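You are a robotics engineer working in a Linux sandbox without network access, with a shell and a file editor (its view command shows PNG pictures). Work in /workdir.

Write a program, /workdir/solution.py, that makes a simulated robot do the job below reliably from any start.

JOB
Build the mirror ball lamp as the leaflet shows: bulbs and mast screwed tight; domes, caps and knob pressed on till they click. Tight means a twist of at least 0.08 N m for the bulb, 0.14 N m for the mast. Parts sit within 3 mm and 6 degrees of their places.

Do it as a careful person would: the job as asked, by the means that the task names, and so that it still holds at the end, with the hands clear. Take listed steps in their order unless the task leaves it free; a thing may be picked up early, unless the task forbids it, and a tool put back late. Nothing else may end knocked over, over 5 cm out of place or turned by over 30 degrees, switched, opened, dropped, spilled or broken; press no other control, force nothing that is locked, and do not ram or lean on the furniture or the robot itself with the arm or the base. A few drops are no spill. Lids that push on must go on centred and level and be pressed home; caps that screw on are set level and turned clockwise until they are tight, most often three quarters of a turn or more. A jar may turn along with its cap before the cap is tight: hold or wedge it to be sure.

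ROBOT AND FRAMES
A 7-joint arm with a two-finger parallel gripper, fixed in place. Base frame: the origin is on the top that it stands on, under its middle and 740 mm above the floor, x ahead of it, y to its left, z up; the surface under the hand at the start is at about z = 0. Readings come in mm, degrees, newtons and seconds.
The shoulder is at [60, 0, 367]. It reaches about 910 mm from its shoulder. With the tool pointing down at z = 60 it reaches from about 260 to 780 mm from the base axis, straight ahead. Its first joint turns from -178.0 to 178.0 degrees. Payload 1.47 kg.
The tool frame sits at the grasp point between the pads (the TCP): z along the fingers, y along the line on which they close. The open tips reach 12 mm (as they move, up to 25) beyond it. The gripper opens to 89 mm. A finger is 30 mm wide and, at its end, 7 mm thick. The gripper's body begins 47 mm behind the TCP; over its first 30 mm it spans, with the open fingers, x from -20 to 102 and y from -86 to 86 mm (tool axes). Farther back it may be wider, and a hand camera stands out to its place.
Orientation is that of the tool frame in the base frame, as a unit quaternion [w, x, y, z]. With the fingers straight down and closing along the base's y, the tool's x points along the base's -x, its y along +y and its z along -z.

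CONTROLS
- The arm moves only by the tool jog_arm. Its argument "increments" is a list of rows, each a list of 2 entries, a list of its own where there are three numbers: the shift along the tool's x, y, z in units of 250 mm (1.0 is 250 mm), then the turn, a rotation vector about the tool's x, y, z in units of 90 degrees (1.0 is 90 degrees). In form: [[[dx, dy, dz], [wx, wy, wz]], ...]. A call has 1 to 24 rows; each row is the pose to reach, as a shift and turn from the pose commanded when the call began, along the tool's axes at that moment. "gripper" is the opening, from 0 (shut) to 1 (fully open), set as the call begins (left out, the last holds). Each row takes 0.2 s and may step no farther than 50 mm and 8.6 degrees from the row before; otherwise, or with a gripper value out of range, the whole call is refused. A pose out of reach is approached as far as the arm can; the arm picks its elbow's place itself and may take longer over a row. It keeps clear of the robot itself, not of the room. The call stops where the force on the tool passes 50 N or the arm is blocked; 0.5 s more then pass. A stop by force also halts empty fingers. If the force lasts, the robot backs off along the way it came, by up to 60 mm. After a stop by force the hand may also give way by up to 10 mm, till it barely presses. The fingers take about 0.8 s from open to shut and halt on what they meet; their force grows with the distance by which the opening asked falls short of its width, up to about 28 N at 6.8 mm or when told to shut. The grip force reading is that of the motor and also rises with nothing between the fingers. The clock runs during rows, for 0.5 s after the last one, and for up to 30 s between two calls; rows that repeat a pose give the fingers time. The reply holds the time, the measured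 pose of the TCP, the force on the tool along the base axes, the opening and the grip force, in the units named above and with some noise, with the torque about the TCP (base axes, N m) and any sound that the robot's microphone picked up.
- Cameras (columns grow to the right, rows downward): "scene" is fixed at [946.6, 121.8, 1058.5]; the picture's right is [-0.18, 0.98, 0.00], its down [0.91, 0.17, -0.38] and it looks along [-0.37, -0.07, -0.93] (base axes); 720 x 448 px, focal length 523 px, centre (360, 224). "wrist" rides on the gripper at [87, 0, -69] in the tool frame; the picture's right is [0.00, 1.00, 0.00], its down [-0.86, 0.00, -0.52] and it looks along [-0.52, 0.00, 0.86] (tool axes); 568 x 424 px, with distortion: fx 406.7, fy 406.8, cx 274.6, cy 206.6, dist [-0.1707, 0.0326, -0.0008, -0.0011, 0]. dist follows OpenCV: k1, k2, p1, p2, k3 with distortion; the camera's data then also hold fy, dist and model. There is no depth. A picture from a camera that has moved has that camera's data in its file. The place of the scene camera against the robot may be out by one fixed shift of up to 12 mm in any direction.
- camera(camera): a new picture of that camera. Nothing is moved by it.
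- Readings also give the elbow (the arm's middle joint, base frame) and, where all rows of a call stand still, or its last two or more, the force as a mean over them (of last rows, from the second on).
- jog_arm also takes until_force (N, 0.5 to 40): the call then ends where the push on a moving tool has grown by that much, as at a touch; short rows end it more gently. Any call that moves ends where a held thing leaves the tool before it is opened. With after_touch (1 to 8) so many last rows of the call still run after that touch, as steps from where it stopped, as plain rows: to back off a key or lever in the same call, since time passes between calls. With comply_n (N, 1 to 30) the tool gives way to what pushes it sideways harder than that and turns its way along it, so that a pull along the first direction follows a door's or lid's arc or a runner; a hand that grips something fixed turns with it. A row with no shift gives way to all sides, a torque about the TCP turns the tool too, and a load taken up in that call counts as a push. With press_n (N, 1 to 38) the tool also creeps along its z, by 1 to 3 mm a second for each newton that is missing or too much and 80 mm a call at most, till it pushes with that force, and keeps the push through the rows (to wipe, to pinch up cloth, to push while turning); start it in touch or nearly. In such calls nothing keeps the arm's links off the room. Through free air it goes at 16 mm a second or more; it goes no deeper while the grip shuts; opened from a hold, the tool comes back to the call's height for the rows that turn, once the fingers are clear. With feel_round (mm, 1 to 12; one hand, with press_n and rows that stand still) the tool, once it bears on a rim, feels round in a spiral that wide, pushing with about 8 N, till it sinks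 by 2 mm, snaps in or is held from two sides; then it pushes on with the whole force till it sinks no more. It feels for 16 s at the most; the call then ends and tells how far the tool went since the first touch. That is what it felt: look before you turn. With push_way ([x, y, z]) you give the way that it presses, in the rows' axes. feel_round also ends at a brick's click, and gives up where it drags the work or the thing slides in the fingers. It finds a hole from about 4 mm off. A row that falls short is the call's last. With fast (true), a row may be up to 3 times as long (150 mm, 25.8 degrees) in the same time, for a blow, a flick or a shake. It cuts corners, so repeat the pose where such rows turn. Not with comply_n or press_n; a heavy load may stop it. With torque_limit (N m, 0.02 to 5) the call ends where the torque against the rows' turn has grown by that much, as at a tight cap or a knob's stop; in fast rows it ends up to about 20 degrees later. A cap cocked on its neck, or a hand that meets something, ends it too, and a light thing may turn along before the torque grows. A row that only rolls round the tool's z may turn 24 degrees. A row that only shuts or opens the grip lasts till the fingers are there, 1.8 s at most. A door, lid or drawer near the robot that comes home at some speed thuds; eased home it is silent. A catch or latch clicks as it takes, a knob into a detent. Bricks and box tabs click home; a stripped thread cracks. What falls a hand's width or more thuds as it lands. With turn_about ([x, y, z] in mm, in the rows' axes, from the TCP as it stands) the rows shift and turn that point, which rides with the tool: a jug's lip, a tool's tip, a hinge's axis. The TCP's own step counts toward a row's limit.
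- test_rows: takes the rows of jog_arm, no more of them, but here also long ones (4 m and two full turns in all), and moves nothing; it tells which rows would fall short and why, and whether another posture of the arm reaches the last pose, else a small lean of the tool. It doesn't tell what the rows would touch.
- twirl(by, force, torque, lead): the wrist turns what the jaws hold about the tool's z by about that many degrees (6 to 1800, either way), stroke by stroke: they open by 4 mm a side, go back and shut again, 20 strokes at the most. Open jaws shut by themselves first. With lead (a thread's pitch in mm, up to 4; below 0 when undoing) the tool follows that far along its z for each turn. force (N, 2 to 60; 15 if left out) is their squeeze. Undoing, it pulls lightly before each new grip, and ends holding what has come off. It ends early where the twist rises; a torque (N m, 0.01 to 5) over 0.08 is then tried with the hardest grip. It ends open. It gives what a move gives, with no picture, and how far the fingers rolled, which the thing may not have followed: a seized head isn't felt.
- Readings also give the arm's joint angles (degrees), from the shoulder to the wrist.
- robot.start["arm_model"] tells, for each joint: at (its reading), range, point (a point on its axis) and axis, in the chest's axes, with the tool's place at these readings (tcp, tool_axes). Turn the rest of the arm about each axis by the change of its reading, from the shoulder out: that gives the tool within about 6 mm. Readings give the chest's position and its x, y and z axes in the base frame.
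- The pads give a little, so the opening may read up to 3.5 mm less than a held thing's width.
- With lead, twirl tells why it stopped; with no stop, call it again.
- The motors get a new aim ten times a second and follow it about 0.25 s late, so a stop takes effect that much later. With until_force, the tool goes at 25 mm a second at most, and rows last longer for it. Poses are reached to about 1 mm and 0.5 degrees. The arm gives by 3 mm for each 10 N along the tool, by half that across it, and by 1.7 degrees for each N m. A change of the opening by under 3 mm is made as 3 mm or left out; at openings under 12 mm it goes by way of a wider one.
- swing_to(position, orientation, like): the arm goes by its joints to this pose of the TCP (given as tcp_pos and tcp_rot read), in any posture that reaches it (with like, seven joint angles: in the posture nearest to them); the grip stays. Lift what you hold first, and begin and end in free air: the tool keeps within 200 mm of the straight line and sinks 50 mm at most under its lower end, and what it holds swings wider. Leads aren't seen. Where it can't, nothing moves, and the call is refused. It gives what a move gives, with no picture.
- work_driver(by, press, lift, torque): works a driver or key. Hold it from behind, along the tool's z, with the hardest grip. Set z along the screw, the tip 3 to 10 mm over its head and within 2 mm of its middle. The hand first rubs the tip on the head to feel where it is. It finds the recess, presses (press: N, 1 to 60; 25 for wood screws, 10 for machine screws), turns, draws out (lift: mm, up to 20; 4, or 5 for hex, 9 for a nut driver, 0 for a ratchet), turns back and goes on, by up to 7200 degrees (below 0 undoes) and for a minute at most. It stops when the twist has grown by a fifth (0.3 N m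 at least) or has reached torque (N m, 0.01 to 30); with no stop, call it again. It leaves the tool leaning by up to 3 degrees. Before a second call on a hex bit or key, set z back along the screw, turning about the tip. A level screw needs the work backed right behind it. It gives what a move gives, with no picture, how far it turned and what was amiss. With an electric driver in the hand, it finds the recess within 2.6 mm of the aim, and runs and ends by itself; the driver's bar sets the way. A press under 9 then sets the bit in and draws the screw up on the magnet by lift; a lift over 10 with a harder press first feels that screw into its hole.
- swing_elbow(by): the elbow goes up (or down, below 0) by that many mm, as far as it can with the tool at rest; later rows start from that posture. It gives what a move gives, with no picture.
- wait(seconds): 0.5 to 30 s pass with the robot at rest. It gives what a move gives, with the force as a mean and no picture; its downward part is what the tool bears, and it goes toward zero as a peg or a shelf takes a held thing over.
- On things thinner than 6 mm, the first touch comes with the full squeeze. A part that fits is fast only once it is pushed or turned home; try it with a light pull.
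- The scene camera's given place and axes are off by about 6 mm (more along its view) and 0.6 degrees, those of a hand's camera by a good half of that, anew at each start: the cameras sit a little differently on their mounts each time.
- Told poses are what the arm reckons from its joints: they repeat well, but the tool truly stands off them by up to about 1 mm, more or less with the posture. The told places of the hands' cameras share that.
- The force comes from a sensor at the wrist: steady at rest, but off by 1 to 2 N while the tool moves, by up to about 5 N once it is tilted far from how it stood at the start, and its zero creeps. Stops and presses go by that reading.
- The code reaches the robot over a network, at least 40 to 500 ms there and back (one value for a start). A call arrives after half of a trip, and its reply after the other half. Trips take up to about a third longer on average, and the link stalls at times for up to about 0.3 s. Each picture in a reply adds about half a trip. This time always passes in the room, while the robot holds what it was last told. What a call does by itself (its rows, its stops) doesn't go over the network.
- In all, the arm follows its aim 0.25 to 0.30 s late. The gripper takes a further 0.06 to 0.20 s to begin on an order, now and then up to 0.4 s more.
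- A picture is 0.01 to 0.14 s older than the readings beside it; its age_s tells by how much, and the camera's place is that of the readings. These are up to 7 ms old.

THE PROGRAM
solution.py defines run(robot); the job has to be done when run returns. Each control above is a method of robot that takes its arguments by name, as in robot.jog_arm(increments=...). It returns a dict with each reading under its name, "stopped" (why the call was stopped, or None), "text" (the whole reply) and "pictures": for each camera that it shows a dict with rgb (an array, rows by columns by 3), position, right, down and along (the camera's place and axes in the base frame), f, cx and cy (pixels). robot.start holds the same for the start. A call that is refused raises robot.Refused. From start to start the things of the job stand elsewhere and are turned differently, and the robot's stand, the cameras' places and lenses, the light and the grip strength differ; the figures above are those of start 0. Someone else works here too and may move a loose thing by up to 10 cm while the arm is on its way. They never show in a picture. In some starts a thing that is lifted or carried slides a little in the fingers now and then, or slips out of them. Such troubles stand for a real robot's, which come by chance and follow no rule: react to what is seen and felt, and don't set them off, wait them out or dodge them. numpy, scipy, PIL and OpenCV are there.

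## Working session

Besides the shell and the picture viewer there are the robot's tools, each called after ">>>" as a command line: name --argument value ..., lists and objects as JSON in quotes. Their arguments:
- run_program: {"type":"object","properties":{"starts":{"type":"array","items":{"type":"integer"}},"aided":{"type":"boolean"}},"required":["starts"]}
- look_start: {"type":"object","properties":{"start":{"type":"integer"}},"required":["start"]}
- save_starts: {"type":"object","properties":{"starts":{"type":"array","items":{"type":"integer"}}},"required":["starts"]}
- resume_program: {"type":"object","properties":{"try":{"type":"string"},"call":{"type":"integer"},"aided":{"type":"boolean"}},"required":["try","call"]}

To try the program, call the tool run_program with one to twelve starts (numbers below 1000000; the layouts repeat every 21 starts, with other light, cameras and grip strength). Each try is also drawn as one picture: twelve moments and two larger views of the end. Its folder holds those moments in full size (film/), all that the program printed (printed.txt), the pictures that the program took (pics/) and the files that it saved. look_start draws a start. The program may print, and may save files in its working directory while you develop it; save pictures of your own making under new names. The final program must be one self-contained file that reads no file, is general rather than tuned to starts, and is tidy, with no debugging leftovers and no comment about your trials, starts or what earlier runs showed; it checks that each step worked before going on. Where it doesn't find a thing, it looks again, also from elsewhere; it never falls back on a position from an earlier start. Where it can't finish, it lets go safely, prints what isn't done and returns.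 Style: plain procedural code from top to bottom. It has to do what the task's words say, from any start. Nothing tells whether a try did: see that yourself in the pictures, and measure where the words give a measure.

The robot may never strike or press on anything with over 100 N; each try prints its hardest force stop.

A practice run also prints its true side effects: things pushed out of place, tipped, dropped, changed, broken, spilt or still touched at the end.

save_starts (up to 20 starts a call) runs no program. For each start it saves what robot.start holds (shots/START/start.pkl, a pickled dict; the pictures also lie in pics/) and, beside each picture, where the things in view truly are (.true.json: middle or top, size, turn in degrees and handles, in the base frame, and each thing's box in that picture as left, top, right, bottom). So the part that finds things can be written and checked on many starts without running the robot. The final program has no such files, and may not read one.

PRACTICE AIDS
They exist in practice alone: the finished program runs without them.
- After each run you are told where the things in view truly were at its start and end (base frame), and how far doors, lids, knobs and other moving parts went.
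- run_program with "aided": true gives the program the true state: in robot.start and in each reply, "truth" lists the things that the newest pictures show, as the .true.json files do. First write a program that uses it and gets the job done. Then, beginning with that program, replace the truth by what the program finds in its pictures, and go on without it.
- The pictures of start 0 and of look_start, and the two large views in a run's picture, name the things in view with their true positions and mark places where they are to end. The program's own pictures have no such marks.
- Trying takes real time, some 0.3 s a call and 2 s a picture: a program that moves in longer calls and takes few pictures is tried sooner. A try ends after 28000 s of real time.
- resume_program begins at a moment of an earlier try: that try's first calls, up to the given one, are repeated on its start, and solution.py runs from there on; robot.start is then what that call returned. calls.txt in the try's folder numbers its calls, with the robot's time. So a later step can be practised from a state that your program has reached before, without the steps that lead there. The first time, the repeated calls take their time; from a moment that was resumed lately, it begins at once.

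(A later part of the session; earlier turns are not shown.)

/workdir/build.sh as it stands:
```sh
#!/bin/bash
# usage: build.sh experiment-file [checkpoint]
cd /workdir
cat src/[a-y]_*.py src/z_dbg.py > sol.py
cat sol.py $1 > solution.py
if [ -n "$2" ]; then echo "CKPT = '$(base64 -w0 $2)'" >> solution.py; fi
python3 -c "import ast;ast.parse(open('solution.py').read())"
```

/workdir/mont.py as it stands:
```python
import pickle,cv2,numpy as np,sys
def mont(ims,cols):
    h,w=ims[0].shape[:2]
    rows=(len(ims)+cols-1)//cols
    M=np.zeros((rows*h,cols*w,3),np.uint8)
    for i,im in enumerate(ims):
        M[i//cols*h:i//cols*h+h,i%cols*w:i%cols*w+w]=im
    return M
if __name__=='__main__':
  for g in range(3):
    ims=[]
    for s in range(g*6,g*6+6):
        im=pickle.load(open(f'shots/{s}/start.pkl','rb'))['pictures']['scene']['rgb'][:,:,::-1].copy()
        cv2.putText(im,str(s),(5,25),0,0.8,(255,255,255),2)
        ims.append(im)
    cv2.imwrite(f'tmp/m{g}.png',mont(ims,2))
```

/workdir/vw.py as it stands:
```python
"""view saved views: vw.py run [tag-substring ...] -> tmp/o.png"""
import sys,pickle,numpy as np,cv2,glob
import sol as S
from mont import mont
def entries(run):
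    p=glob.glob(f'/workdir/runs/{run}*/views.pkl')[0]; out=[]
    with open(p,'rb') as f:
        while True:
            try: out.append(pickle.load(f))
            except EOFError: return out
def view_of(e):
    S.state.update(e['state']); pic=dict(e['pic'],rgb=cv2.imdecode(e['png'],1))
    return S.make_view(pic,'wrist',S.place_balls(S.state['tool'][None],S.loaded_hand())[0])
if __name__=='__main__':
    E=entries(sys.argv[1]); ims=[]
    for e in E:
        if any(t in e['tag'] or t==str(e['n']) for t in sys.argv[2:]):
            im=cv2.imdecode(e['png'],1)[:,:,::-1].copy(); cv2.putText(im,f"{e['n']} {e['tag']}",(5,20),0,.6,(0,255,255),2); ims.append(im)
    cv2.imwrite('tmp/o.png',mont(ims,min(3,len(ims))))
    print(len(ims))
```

```bash
cd /workdir && cut -c1-200 runs/022_start38/dbg.txt | grep -E "held|TROUBLE|refit|put |rearrange|heard|pull|=====" | grep -v reflector | head -120
```

```text
40|69 ===== fuse c3.4/sl-10/tilt10/o18
50|109 held fuse foot [0.3,-0.62,-0.02] turn 0.93 [0.6,0.41,0.41,0.52,0.49] err [0.6,-1.0,1.1] tilt 0/1
59|123 ===== knob c3.1/sl-0/tilt0/o18
62|130 refit knob [-0.29,-0.06,0.08] turn 0.02 score 0.8 err -
69|143 held knob foot [0.37,0.3,0.01] turn 0.44 [0.71,0.65,0.28,0.6,0.65] err -
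76|155    . z 72.0 F [-3.3,-1.0,15.4] T [-0.02,0.12,0.1] w 20.7 {'heard': 'snap'}
82|163 pull 0.1 [0.5,-0.1,-3.4] heard True fast True
87|169 ===== fuse cap c3.1/sl-10/tilt10/o18
91|177 refit fuse cap [-0.12,-0.08,-0.47] turn 0.06 score 0.91 err [1.0,-0.2,1.4] tilt 0/0
96|187 TROUBLE the fingers did not close on the fuse cap
100|192 ===== fuse cap c3.2/sl-10/tilt10/o18
103|199 refit fuse cap [0.13,-0.21,-0.43] turn 0.03 score 0.89 err [0.7,-0.0,1.1] tilt 0/0
110|214 held fuse cap foot [0.74,0.1,0.08] turn 2.8 [0.71,0.68,0.31,0.6,0.66] err -
121|232    . z 79.0 F [-2.4,-2.9,15.0] T [-0.09,0.17,0.08] w 23.7 {'heard': 'snap'}
124|235 pull 0.01 [1.5,0.3,-3.2] heard True fast True
189|353    . z 76.3 F [0.1,0.2,0.3] T [-0.02,0.05,0.0] w 37.5 {'stopped': 'row 8: it sank and bears again,or is held from two sides','the tool went since the first touch': [-1.2,-2.1,-17.6]}
212|390 ===== bulb c5.6/sl70/tilt21/o18
215|397 refit bulb [2.3,-0.4,1.1] turn 0.26 score 0.84 err [-3.2,0.4,-1.3] tilt 92/91
222|412 held bulb foot [-0.52,-0.67,0.59] turn 1.0 [0.66,0.61,0.57,0.56,0.66] err [-0.1,-1.2,-3.7] tilt 1/1
232|432    . z 102.4 F [-2.3,2.2,-0.3] T [-0.23,-0.03,0.15] w 26.1 {'stopped': 'row 8: it sank and bears again,or is held from two sides','the tool went since the first touch': [-0.1,0.1,0.0]}
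244|520 ===== bulb c5.1/sl70/tilt21/o18
247|530 refit bulb [1.0,-0.8,1.3] turn 0.31 score 0.86 err [-1.8,2.4,-1.3] tilt 92/92
257|548 held bulb foot [-0.64,-0.78,0.64] turn 0.86 [0.69,0.6,0.59,0.57,0.64] err [-0.1,-1.0,-2.7] tilt 1/1
281|669 ===== bulb c4.8/sl60/tilt30/o18
284|679 refit bulb [3.2,-0.9,0.8] turn 0.4 score 0.81 err [-4.2,0.8,-1.8] tilt 92/90
291|693 held bulb foot [-4.5,5.0,-0.0] turn 6.1 [0.74,0.67,0.67,0.65,0.76] err [2.2,-1.8,-3.6] tilt 1/6
297|708    . z 108.6 F [3.5,2.6,-2.3] T [0.11,0.55,0.42] w 25.5 {'stopped': 'row 8: it sank and bears again,or is held from two sides','the tool went since the first touch': [-3.7,2.1,-8.4]}
301|713 held bulb foot [6.4,-6.3,0.7] turn 11.9 [0.8,0.8,0.79,0.8,0.48] err [0.2,-0.3,-4.3] tilt 7/12
336|838 ===== bulb c9.5/sl70/tilt22/o18
340|848 refit bulb [-0.6,2.1,1.0] turn 0.67 score 0.8 err [2.1,-5.1,-1.2] tilt 92/91
347|864 held bulb foot [0.32,0.17,0.05] turn 0.17 [0.71,0.65,0.62,0.63,0.67] err [0.9,1.0,-4.7] tilt 0/0
354|881    . z 105.0 F [2.4,3.0,-2.3] T [0.14,0.4,0.52] w 25.5 {'stopped': 'row 8: it sank and bears again,or is held from two sides','the tool went since the first touch': [0.2,0.0,0.0]}
358|886 held bulb foot [0.41,-0.6,0.11] turn 1.4 [0.74,0.64,0.61,0.67,0.68] err [1.0,0.3,-4.4] tilt 1/1
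384|1000 ===== mast c7.7/sl70/tilt24/o18
387|1005 refit mast [1.3,0.3,-0.2] turn 0.55 score 0.88 err -
397|1026 held mast foot [0.63,0.05,-0.03] turn 0.5 [0.82,0.75,0.72,0.75,0.62] err -
430|1146 ===== blue dome NONE
430|1146 rearrange c8.9/sl-110/tilt20/o14 (10,0,14,np.float64(50.0),0.0)
435|1172 refit blue dome [0.6,-0.7,1.5] turn 0.17 score 0.86 err [1.4,-0.1,0.9] tilt 90/90
444|1188 held blue dome foot [-0.25,-0.16,-0.16] turn 0.98 [0.72,0.47,0.4,0.43,0.47] err [1.8,-1.8,1.3] tilt 90/89
447|1195 put blue dome [0.75,-0.02,-0.36] [0.4,-0.1,0.6]
449|1199 ===== blue dome c11.6/sl70/tilt25/o18
453|1210 refit blue dome [-0.3,-2.5,-0.0] turn 0.37 score 0.69 err [0.6,-0.4,0.0] tilt 90/90
465|1232 held blue dome foot [-0.65,-0.29,0.26] turn 0.2 [0.88,0.83,0.83,0.74,0.82] err [0.0,-0.2,0.1] tilt 0/0
471|1243    . z 88.2 F [-2.5,2.0,-4.5] T [-0.26,-0.02,0.14] w 50.4 {'stopped': 'row 20: touch','heard': 'snap'}
486|1266 pull 0.02 [-0.5,0.5,-0.9] heard False fast False
490|1274 held blue dome foot [1.3,5.0,0.2] turn 0.56 [0.52,0.48,0.46,0.46,0.46] err [-4.8,-8.0,-15.4] tilt 32/0
501|1304    . z 153.5 F [-8.5,-5.0,-2.7] T [-0.03,0.11,-0.08] w 50.4 {'heard': 'pop'}
515|1321 held blue dome foot [1.4,4.1,-1.1] turn 3.6 [0.48,0.44,0.43,0.44,0.4] err [-1.1,-3.9,-20.7] tilt 11/4
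549|1378    . z 119.6 F [-1.2,2.2,0.1] T [-0.08,0.03,0.22] w 50.1 {'stopped': 'row 8: it sank and bears again,or is held from two sides','the tool went since the first touch': [0.0,-1.6,-5.9]}
566|1402 held blue dome foot [0.11,-0.99,0.01] turn 1.4 [0.49,0.45,0.47,0.43,0.48] err [-0.5,-4.6,-20.7] tilt 12/1
607|1472 TROUBLE the blue dome does not go on
611|1481 held blue dome foot [-0.15,-0.22,-0.68] turn 0.57 [0.48,0.39,0.38,0.34,0.44] err [-9.8,16.4,-8.2] tilt 65/90
614|1487 put blue dome [-0.6,-1.5,20.7] [0.0,0.3,0.0]
616|1490 ===== blue dome c5.6/sl60/tilt30/o18
619|1496 refit blue dome [-1.2,2.8,-2.7] turn 0.97 score 0.28 err [-11.2,18.7,2.7] tilt 90/90
619|1496 TROUBLE the blue dome is not where it was
623|1502 ===== blue dome c5.9/sl-40/tilt50/o18
626|1511 refit blue dome [1.3,1.1,-1.2] turn 0.96 score 0.77 err [1.1,-1.0,0.6] tilt 90/90
635|1527 held blue dome foot [0.9,-0.45,0.29] turn 0.88 [0.93,0.88,0.45,0.88,0.88] err [0.4,0.3,1.2] tilt 0/1
656|1570    . z 84.7 F [-5.6,-6.8,26.4] T [-0.2,-0.5,0.04] w 50.1 {'heard': 'snap'}
663|1579 pull 0.07 [-1.1,-1.7,-5.0] heard True fast True
672|1590 ===== green dome NONE
672|1590 rearrange c12.1/sl-120/tilt30/o14 (-20,-5,14,np.float64(50.0),0.8477406633440281)
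677|1615 refit green dome [0.8,-0.4,1.3] turn 0.52 score 0.83 err [0.7,-1.3,-0.0] tilt 90/90
684|1627 held green dome foot [-0.2,0.5,6.2] turn 9.7 [0.09,-0.02,-0.0,0.03,0.28] err [2.4,-3.3,-4.5] tilt 127/100
687|1633 put green dome [0.5,-0.6,16.5] [0.2,-0.2,0.9]
689|1636 ===== green dome c11.1/sl70/tilt25/o18
693|1650 refit green dome [6.6,0.2,0.1] turn 0.24 score 0.21 err [13.9,-4.6,-0.1] tilt 90/90
693|1650 TROUBLE the green dome is not where it was
699|1660 ===== green dome c11.9/sl70/tilt25/o18
706|1677 refit green dome [0.8,-0.6,1.3] turn 0.9 score 0.65 err [-0.6,-0.5,1.0] tilt 90/91
750|1747 held green dome foot [-0.07,-0.73,-0.1] turn 1.5 [0.9,0.85,0.85,0.85,0.81] err [-0.1,0.0,1.3] tilt 0/1
758|1764    . z 87.7 F [-4.0,-1.8,24.7] T [-0.45,0.21,0.04] w 50.4 {'heard': 'snap'}
764|1771 pull 0.08 [1.3,-0.9,-4.0] heard True fast True
768|1776 ===== yellow dome c6.2/sl60/tilt30/o18
773|1790 refit yellow dome [1.8,-1.8,-0.1] turn 0.74 score 0.88 err [-1.4,-0.6,1.7] tilt 90/90
783|1809 held yellow dome foot [6.2,-6.0,1.1] turn 7.4 [0.93,0.89,0.63,0.87,0.61] err [-0.9,0.6,1.1] tilt 1/8
790|1830    . z 96.9 F [3.5,2.3,-3.3] T [0.13,0.56,0.54] w 50.4 {'stopped': 'row 8: it sank and bears again,or is held from two sides','the tool went since the first touch': [5.4,-1.8,-15.6]}
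795|1838 held yellow dome foot [-0.5,0.45,0.08] turn 0.6 [0.86,0.7,0.62,0.81,0.64] err [-0.0,0.6,1.1] tilt 7/1
801|1855    . z 89.8 F [3.7,1.8,-0.3] T [0.06,0.51,0.51] w 50.4 {'stopped': 'row 8: it sank and bears again,or is held from two sides','the tool went since the first touch': [2.6,-3.9,-22.4]}
805|1864    . z 72.6 F [-0.6,1.5,20.1] T [-0.13,1.1,0.61] w 50.7 {'heard': 'snap'}
815|1877 pull -0.02 [-2.4,-0.9,-4.3] heard True fast True
820|1882 ===== red dome c8.0/sl70/tilt25/o18
825|1894 refit red dome [1.8,-0.4,-1.4] turn 6.8 score 0.43 err [-17.4,8.3,2.1] tilt 90/90
834|1912 held red dome foot [-0.5,1.1,0.2] turn 0.82 [0.67,0.57,0.54,0.58,0.38] err [2.5,-1.1,19.6] tilt 0/1
841|1927    . z 70.1 F [2.3,4.9,13.1] T [0.23,0.96,0.59] w 50.4 {'heard': 'snap'}
850|1938 pull -0.04 [1.6,0.4,-4.6] heard True fast True
855|1944 ===== collar c3.7/sl-0/tilt0/o18
859|1952 refit collar [0.36,-0.48,-0.48] turn 0.01 score 0.89 err [0.9,-0.0,1.5] tilt 0/0
868|1966 held collar foot [0.03,-0.97,0.75] turn 1.4 [0.68,0.64,0.32,0.64,0.64] err [1.2,-0.7,1.5] tilt 0/1
882|1987 ===== ball c2.6/sl10/tilt10/o18
885|1993 refit ball [1.6,1.3,-0.2] turn 0.12 score 0.59 err [0.1,-0.8,0.3] tilt 0/0
892|2007 held ball foot [-0.36,0.23,-0.09] turn 0.27 [0.63,0.56,0.41,0.49,0.32] err [-0.4,-0.8,1.5] tilt 1/0
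900|2022 ===== top cap c3.0/sl-0/tilt0/o18
903|2028 refit top cap [0.06,0.03,0.05] turn 0.01 score 0.96 err -
909|2038 held top cap foot [-0.54,-0.33,-0.56] turn 0.1 [0.72,0.67,0.22,0.65,0.7] err -
919|2053    . z 223.3 F [1.0,-0.8,0.6] T [0.08,0.12,0.01] w 15.6 {'stopped': 'row 8: it sank and bears again,or is held from two sides','the tool went since the first touch': [-0.7,-0.2,-0.9],'heard':
931|2072 pull 0.01 [1.2,0.0,-2.6] heard False fast True
```

```bash
cd /workdir && cut -c1-200 runs/022_start38/dbg.txt | grep -E "lamp \[|seated" | tail -42; cut -c1-220 runs/022_start34/dbg.txt | sed -n '/before 7 bulb/,$p' | head -30
```

```text
274|590 lamp [-1.3,1.8,-0.5] edges 0.98 share 0.26 rings 0.98 87
274|590 seated bulb [-0.16,-0.34,0.35] [0.67,1.0,1.0] err [0.3,-0.9,-0.5] tilt 0/0
291|693 lamp [-0.33,-0.41,0.28] edges 0.96 share 0.42 rings 1.0 133
301|713 lamp [-0.22,0.19,0.32] edges 0.96 share 0.44 rings 1.0 141
329|768 lamp [-0.1,-2.3,-0.6] edges 0.96 share 0.44 rings 0.97 141
329|768 seated bulb [0.0,-0.04,0.34] [0.62,0.53,1.0] err [0.7,-0.5,-0.4] tilt 0/0
347|864 lamp [-0.29,0.17,0.4] edges 0.95 share 0.4 rings 0.97 127
358|886 lamp [-0.86,-0.28,0.25] edges 0.95 share 0.41 rings 0.97 129
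380|933 lamp [-0.9,-3.1,-0.5] edges 0.96 share 0.29 rings 0.96 93
380|933 seated bulb [-0.13,0.36,0.33] [0.64,0.8,1.0] err [1.2,-0.5,-0.4] tilt 0/0
397|1026 lamp [0.04,-0.02,0.1] edges 0.98 share 0.26 rings 1.0 84
409|1044 lamp [0.2,-0.07,-0.14] edges 0.97 share 0.48 rings 1.0 157
409|1044 seated mast [0.42,0.87,-0.23] [0.72,0.94,1.0] err -
417|1124 lamp [-0.18,0.18,0.41] edges 0.95 share 0.35 rings 1.0 111
417|1124 seated mast [1.2,0.0,-0.6] [0.74,1.0,0.69] err -
465|1232 lamp [0.39,-0.54,0.11] edges 0.94 share 0.07 rings 1.0 19
490|1274 lamp [-0.13,-0.13,0.0] edges 0.03 share 0.06 rings 0.29 17
515|1321 lamp [-0.41,-0.82,0.02] edges 0.13 share 0.05 rings 0.0 14
566|1402 lamp [-0.34,0.28,-0.03] edges 0.06 share 0.03 rings 0.0 12
635|1527 lamp [-2.5,-2.5,0.2] edges 0.09 share 0.15 rings 0.47 45
672|1590 lamp [3.9,0.3,0.2] edges 0.1 share 0.22 rings 0.18 68
672|1590 seated blue dome [-0.8,0.09,0.43] [0.14,0.33,1.0] err [-9.3,-17.8,0.3] tilt 0/0
741|1731 lamp [2.3,-3.5,0.5] edges 0.18 share 0.2 rings 0.4 60
750|1747 lamp [0.36,-0.0,0.27] edges 0.93 share 0.18 rings 0.98 58
768|1776 lamp [0.34,0.03,-0.3] edges 0.91 share 0.32 rings 0.95 125
768|1776 seated green dome [-0.14,-0.24,-0.65] [0.94,0.64,1.0] err [-0.3,-0.2,0.6] tilt 0/0
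783|1809 lamp [-0.71,-0.25,-0.33] edges 0.96 share 0.14 rings 0.93 58
795|1838 lamp [-0.34,0.07,-0.28] edges 0.98 share 0.07 rings 0.89 30
820|1882 lamp [0.1,-0.03,0.03] edges 0.97 share 0.22 rings 1.0 96
820|1882 seated yellow dome [0.18,0.19,-0.18] [0.88,0.81,1.0] err [0.3,0.4,0.9] tilt 0/0
834|1912 lamp [-0.09,-0.54,0.22] edges 0.77 share 0.12 rings 0.69 57
855|1944 lamp [0.08,0.52,-0.08] edges 0.96 share 0.21 rings 0.95 108
855|1944 seated red dome [0.2,0.18,0.14] [0.86,0.94,1.0] err [1.2,-0.3,0.9] tilt 0/0
868|1966 lamp [0.17,0.25,-0.26] edges 0.99 share 0.18 rings 0.95 95
882|1987 lamp [-0.12,0.01,-0.12] edges 0.97 share 0.19 rings 0.91 100
882|1987 seated collar [0.02,0.28,-0.4] [0.95,1.0,0.48] err [1.2,-0.9,1.0] tilt 0/0
892|2007 lamp [0.22,-0.16,-0.26] edges 0.94 share 0.17 rings 0.91 62
900|2022 lamp [0.06,0.07,0.34] edges 0.95 share 0.19 rings 0.88 90
900|2022 seated ball [-0.0,-1.4,1.3] [0.61,0.92,1.0] err [-0.2,-0.8,0.9] tilt 0/0
909|2038 lamp [0.27,0.13,0.15] edges 0.93 share 0.1 rings 0.84 47
936|2078 lamp [-0.12,-0.19,-0.07] edges 0.94 share 0.09 rings 0.85 48
936|2078 seated top cap [-0.02,-0.11,-0.08] [0.94,1.0,1.0] err -
212|337 checkpoint before 7 bulb
212|337 ===== bulb c6.3/sl70/tilt22/o18
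215|343 refit bulb [3.4,0.8,0.4] turn 0.73 score 0.82 err [-5.4,-2.1,-1.7] tilt 92/91
218|349 grip bulb 25.7 expected 25.2 F [-0.3,-0.6,0.3]
219|350 carry 4.1
222|356 lamp [0.02,-0.09,0.22] edges 0.97 share 0.14 rings 1.0 46
222|356 held bulb foot [-0.55,-0.35,0.48] turn 0.86 [0.73,0.7,0.62,0.56,0.67] err [-1.0,-1.3,-5.8] tilt 1/1
228|363    . z 104.3 F [-1.1,-0.8,1.0] T [0.02,-0.09,0.11] w 25.7 {'stopped': 'row 8: touch'}
228|363 down [-69.6,55.5,60.3] [-0.3,0.1,0.9]
229|364    . z 104.3 F [-1.0,-1.1,1.3] T [0.07,-0.11,0.09] w 25.7 {'stopped': 'row 3: touch'}
229|364 down [-69.5,55.6,60.3] [-0.2,-0.2,1.2]
230|371    . z 104.3 F [-0.5,-1.3,0.8] T [0.11,-0.03,0.11] w 25.7 {'stopped': 'row 8: it sank and bears again,or is held from two sides','the tool went since the first touch': [0.5,-0.3,0.0]}
230|371 felt [-69.4,55.5,60.2] [0.3,-0.4,0.7]
231|372    . z 104.3 F [-0.7,-1.1,1.0] T [0.09,-0.02,0.07] w 25.7 {'stopped': 'row 3: touch'}
231|372 down [-69.4,55.3,60.2] [0.1,-0.2,0.9]
232|374 carry 3.8
234|375 lamp [1.3,-5.0,0.0] edges 0.01 share 0.15 rings 0.28 53
235|377    . z 376.7 F [-0.8,-0.4,-0.5] T [0.05,-0.09,0.05] w 0.0 {'stopped': 'the held thing left the tool','heard': 'thud,thud,thud'}
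235|377 TROUBLE the bulb slipped out of the fingers
235|377 checkpoint trouble
235|377 ===== bulb NONE
235|377 rearrange c7.8/sl90/tilt10/o14 (8,0,14,56.5,0.0)
236|409    . z 376.6 F [-0.7,0.0,0.1] T [0.02,-0.1,0.06] w 70.4 {'heard': 'thud,thud,thud,thud'}
238|412 refit bulb [-3.3,-1.0,0.0] turn 3.4 score 0.04 err [-75.2,-114.1,-0.8] tilt 92/89
238|412 TROUBLE the bulb is not where it was
238|412 checkpoint trouble
238|412 ===== bulb NONE
238|412 rearrange c8.9/sl-110/tilt22/o5 (0,0,5,np.float64(25.2),0.0)
241|438 refit bulb [-4.8,3.1,0.2] turn 1.9 score 0.13 err [-30.9,-72.7,-1.4] tilt 92/90
241|438 TROUBLE the bulb is not where it was
```

```bash
cd /workdir && cat > t_moves.py <<'EOF'
"""t_moves.py run : when did truth positions of things jump"""
import sys; from vw import *
for run in sys.argv[1:]:
    last={}
    for e in entries(run):
        for t in e['truth'] or []:
            if t['name'] in ('reflector','bulb'): continue
            c=np.array(t['centre'])
            if t['name'] in last and np.linalg.norm(c-last[t['name']][0])>4:
                held=e['state']['held']
                print(run,t['name'],last[t['name']][1],'->',e['n'],e['tag'],last[t['name']][0].tolist(),c.tolist())
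            last[t['name']]=(c,e['n'])
EOF
./build.sh empty.py; python3 t_moves.py 022_start38 | head -50; sed -n '88,104p' runs/022_start38/calls.txt | cut -c1-160
```

```text
022_start38 fuse 43 -> 50 hover fuse [586.0, 73.0, 21.0] [340.0, 154.0, 103.0]
022_start38 fuse 50 -> 59 after fuse [340.0, 154.0, 103.0] [341.0, 154.0, 56.0]
022_start38 fuse cap 91 -> 100 pre fuse cap [578.0, 203.0, 14.0] [635.0, 241.0, 14.0]
022_start38 fuse cap 103 -> 128 after fuse cap [635.0, 241.0, 14.0] [341.0, 154.0, 62.0]
022_start38 lamp base 358 -> 380 after bulb [386.0, 106.0, 33.0] [385.0, 102.0, 33.0]
022_start38 blue dome 435 -> 444 put blue dome [212.0, 40.0, 25.0] [321.0, -201.0, 88.0]
022_start38 blue dome 444 -> 453 pre blue dome [321.0, -201.0, 88.0] [321.0, -203.0, 25.0]
022_start38 blue dome 453 -> 465 hover blue dome [321.0, -203.0, 25.0] [295.0, 94.0, 175.0]
022_start38 lamp base 465 -> 490 hover blue dome [385.0, 102.0, 33.0] [357.0, 95.0, 83.0]
022_start38 red dome 465 -> 490 hover blue dome [275.0, 209.0, 25.0] [269.0, 210.0, 25.0]
022_start38 blue dome 465 -> 490 hover blue dome [295.0, 94.0, 175.0] [292.0, 92.0, 159.0]
022_start38 fuse cap 465 -> 490 hover blue dome [338.0, 151.0, 62.0] [306.0, 142.0, 108.0]
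022_start38 lamp base 490 -> 515 hover blue dome [357.0, 95.0, 83.0] [361.0, 122.0, 33.0]
022_start38 red dome 490 -> 515 hover blue dome [269.0, 210.0, 25.0] [259.0, 217.0, 25.0]
022_start38 blue dome 490 -> 515 hover blue dome [292.0, 92.0, 159.0] [295.0, 97.0, 153.0]
022_start38 fuse cap 490 -> 515 hover blue dome [306.0, 142.0, 108.0] [301.0, 153.0, 62.0]
022_start38 lamp base 515 -> 566 hover blue dome [361.0, 122.0, 33.0] [365.0, 113.0, 33.0]
022_start38 blue dome 515 -> 566 hover blue dome [295.0, 97.0, 153.0] [295.0, 91.0, 154.0]
022_start38 fuse cap 515 -> 566 hover blue dome [301.0, 153.0, 62.0] [305.0, 144.0, 62.0]
022_start38 blue dome 566 -> 611 put blue dome [295.0, 91.0, 154.0] [311.0, -182.0, 79.0]
022_start38 blue dome 611 -> 619 pre blue dome [311.0, -182.0, 79.0] [307.0, -180.0, 25.0]
022_start38 blue dome 626 -> 635 hover blue dome [307.0, -180.0, 25.0] [295.0, 96.0, 177.0]
022_start38 blue dome 635 -> 672 after blue dome [295.0, 96.0, 177.0] [286.0, 77.0, 78.0]
022_start38 green dome 677 -> 684 put green dome [146.0, -157.0, 25.0] [322.0, -202.0, 82.0]
022_start38 green dome 684 -> 693 pre green dome [322.0, -202.0, 82.0] [341.0, -205.0, 25.0]
022_start38 green dome 706 -> 741 hover green dome [341.0, -205.0, 25.0] [397.0, 192.0, 175.0]
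022_start38 green dome 741 -> 744 hover green dome [397.0, 192.0, 175.0] [381.0, 142.0, 349.0]
022_start38 green dome 744 -> 747 hover green dome [381.0, 142.0, 349.0] [405.0, 43.0, 227.0]
022_start38 green dome 747 -> 750 hover green dome [405.0, 43.0, 227.0] [349.0, 203.0, 176.0]
022_start38 green dome 750 -> 768 after green dome [349.0, 203.0, 176.0] [349.0, 202.0, 78.0]
022_start38 yellow dome 773 -> 783 hover yellow dome [434.0, 307.0, 25.0] [448.0, 150.0, 176.0]
022_start38 yellow dome 795 -> 820 after yellow dome [446.0, 152.0, 175.0] [447.0, 152.0, 78.0]
022_start38 red dome 825 -> 834 hover red dome [259.0, 217.0, 25.0] [385.0, 26.0, 194.0]
022_start38 red dome 834 -> 855 after red dome [385.0, 26.0, 194.0] [384.0, 27.0, 78.0]
022_start38 collar 859 -> 868 hover collar [584.0, 373.0, 7.0] [366.0, 114.0, 248.0]
022_start38 collar 868 -> 882 after collar [366.0, 114.0, 248.0] [367.0, 114.0, 99.0]
022_start38 mirror ball 885 -> 892 hover ball [763.0, 281.0, 45.0] [366.0, 115.0, 285.0]
022_start38 mirror ball 892 -> 900 after ball [366.0, 115.0, 285.0] [366.0, 114.0, 150.0]
88 173.4 s jog_arm
89 175.0 s swing_to
90 177.4 s swing_to
91 177.7 s camera
92 179.6 s jog_arm
93 181.8 s jog_arm
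94 183.2 s jog_arm
95 184.9 s jog_arm
96 186.9 s jog_arm
97 189.0 s swing_to
98 189.3 s camera
99 191.5 s swing_to
100 191.8 s camera
101 196.5 s jog_arm
102 199.1 s swing_to
103 199.4 s camera
104 201.5 s jog_arm
```

```bash
cd /workdir && python3 - <<'EOF'
from vw import *
for run,ns in (('022_start38',(465,490)),('022_start21',(221,236)),('022_start34',(222,234))):
    E={e['n']:e for e in entries(run)}
    for n in ns:
        e=E[n]; print(run,n,e['state']['force'],e['state']['torque'],[ (t['name'],t['centre'],t['tilt']) for t in e['truth'] if t['name']=='lamp base'])
print(E[222]['truth'][0])
EOF
grep -h "seated fuse\|seated knob" runs/02[12]*/dbg.txt | cut -c1-120
```

```text
022_start38 465 [-0.7  1.8 -1.1] [-0.15  0.05  0.15] [('lamp base', [385.0, 102.0, 33.0], 0)]
022_start38 490 [ -0.6   1.2 -17.6] [0.1  0.64 0.13] [('lamp base', [357.0, 95.0, 83.0], 32)]
022_start21 221 [ 0.9 -0.2 -0.8] [-0.09  0.07 -0.13] [('lamp base', [517.0, 151.0, 33.0], 0)]
022_start21 236 [  2.3  -1.3 -13.5] [ 0.22  0.66 -0.22] [('lamp base', [507.0, 146.0, 52.0], 12)]
022_start34 222 [-0.6 -0.6  0.2] [ 0.09 -0.04  0.07] [('lamp base', [424.0, 141.0, 33.0], 0)]
022_start34 234 [  1.3  -0.6 -13.1] [0.56 0.27 0.04] [('lamp base', [414.0, 136.0, 52.0], 12)]
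{'name': 'lamp base', 'centre': [424.0, 141.0, 33.0], 'size': [220.0, 190.0, 65.0], 'yaw': 45.0, 'tilt': 0, 'foot_top_z': [0.0, 65.0]}
54|98 seated fuse [-0.28,0.12,-0.2] [0.45,0.96,1.0] err [-0.4,-0.7,0.5] tilt 0/0
105|182 seated knob [-0.08,-0.06,0.37] [0.92,1.0,1.0] err -
134|226 seated fuse cap [-0.09,0.05,0.57] [0.93,0.65,1.0] err [0.7,-0.5,1.1] tilt 0/0
47|86 seated fuse [-0.04,0.37,-0.02] [0.59,0.99,1.0] err [-0.2,0.2,0.4] tilt 0/0
78|130 seated knob [-0.04,0.08,0.22] [0.93,1.0,1.0] err -
107|172 seated fuse cap [-0.06,0.01,0.42] [0.91,0.99,1.0] err [-0.3,-0.1,0.2] tilt 0/0
59|123 seated fuse [0.18,0.19,-0.26] [0.41,0.77,1.0] err [1.0,-0.5,0.4] tilt 0/0
87|169 seated knob [0.21,-0.41,0.49] [0.72,0.97,1.0] err -
128|240 seated fuse cap [-0.08,0.15,-0.39] [0.92,1.0,1.0] err [1.2,-0.6,0.5] tilt 0/0
```

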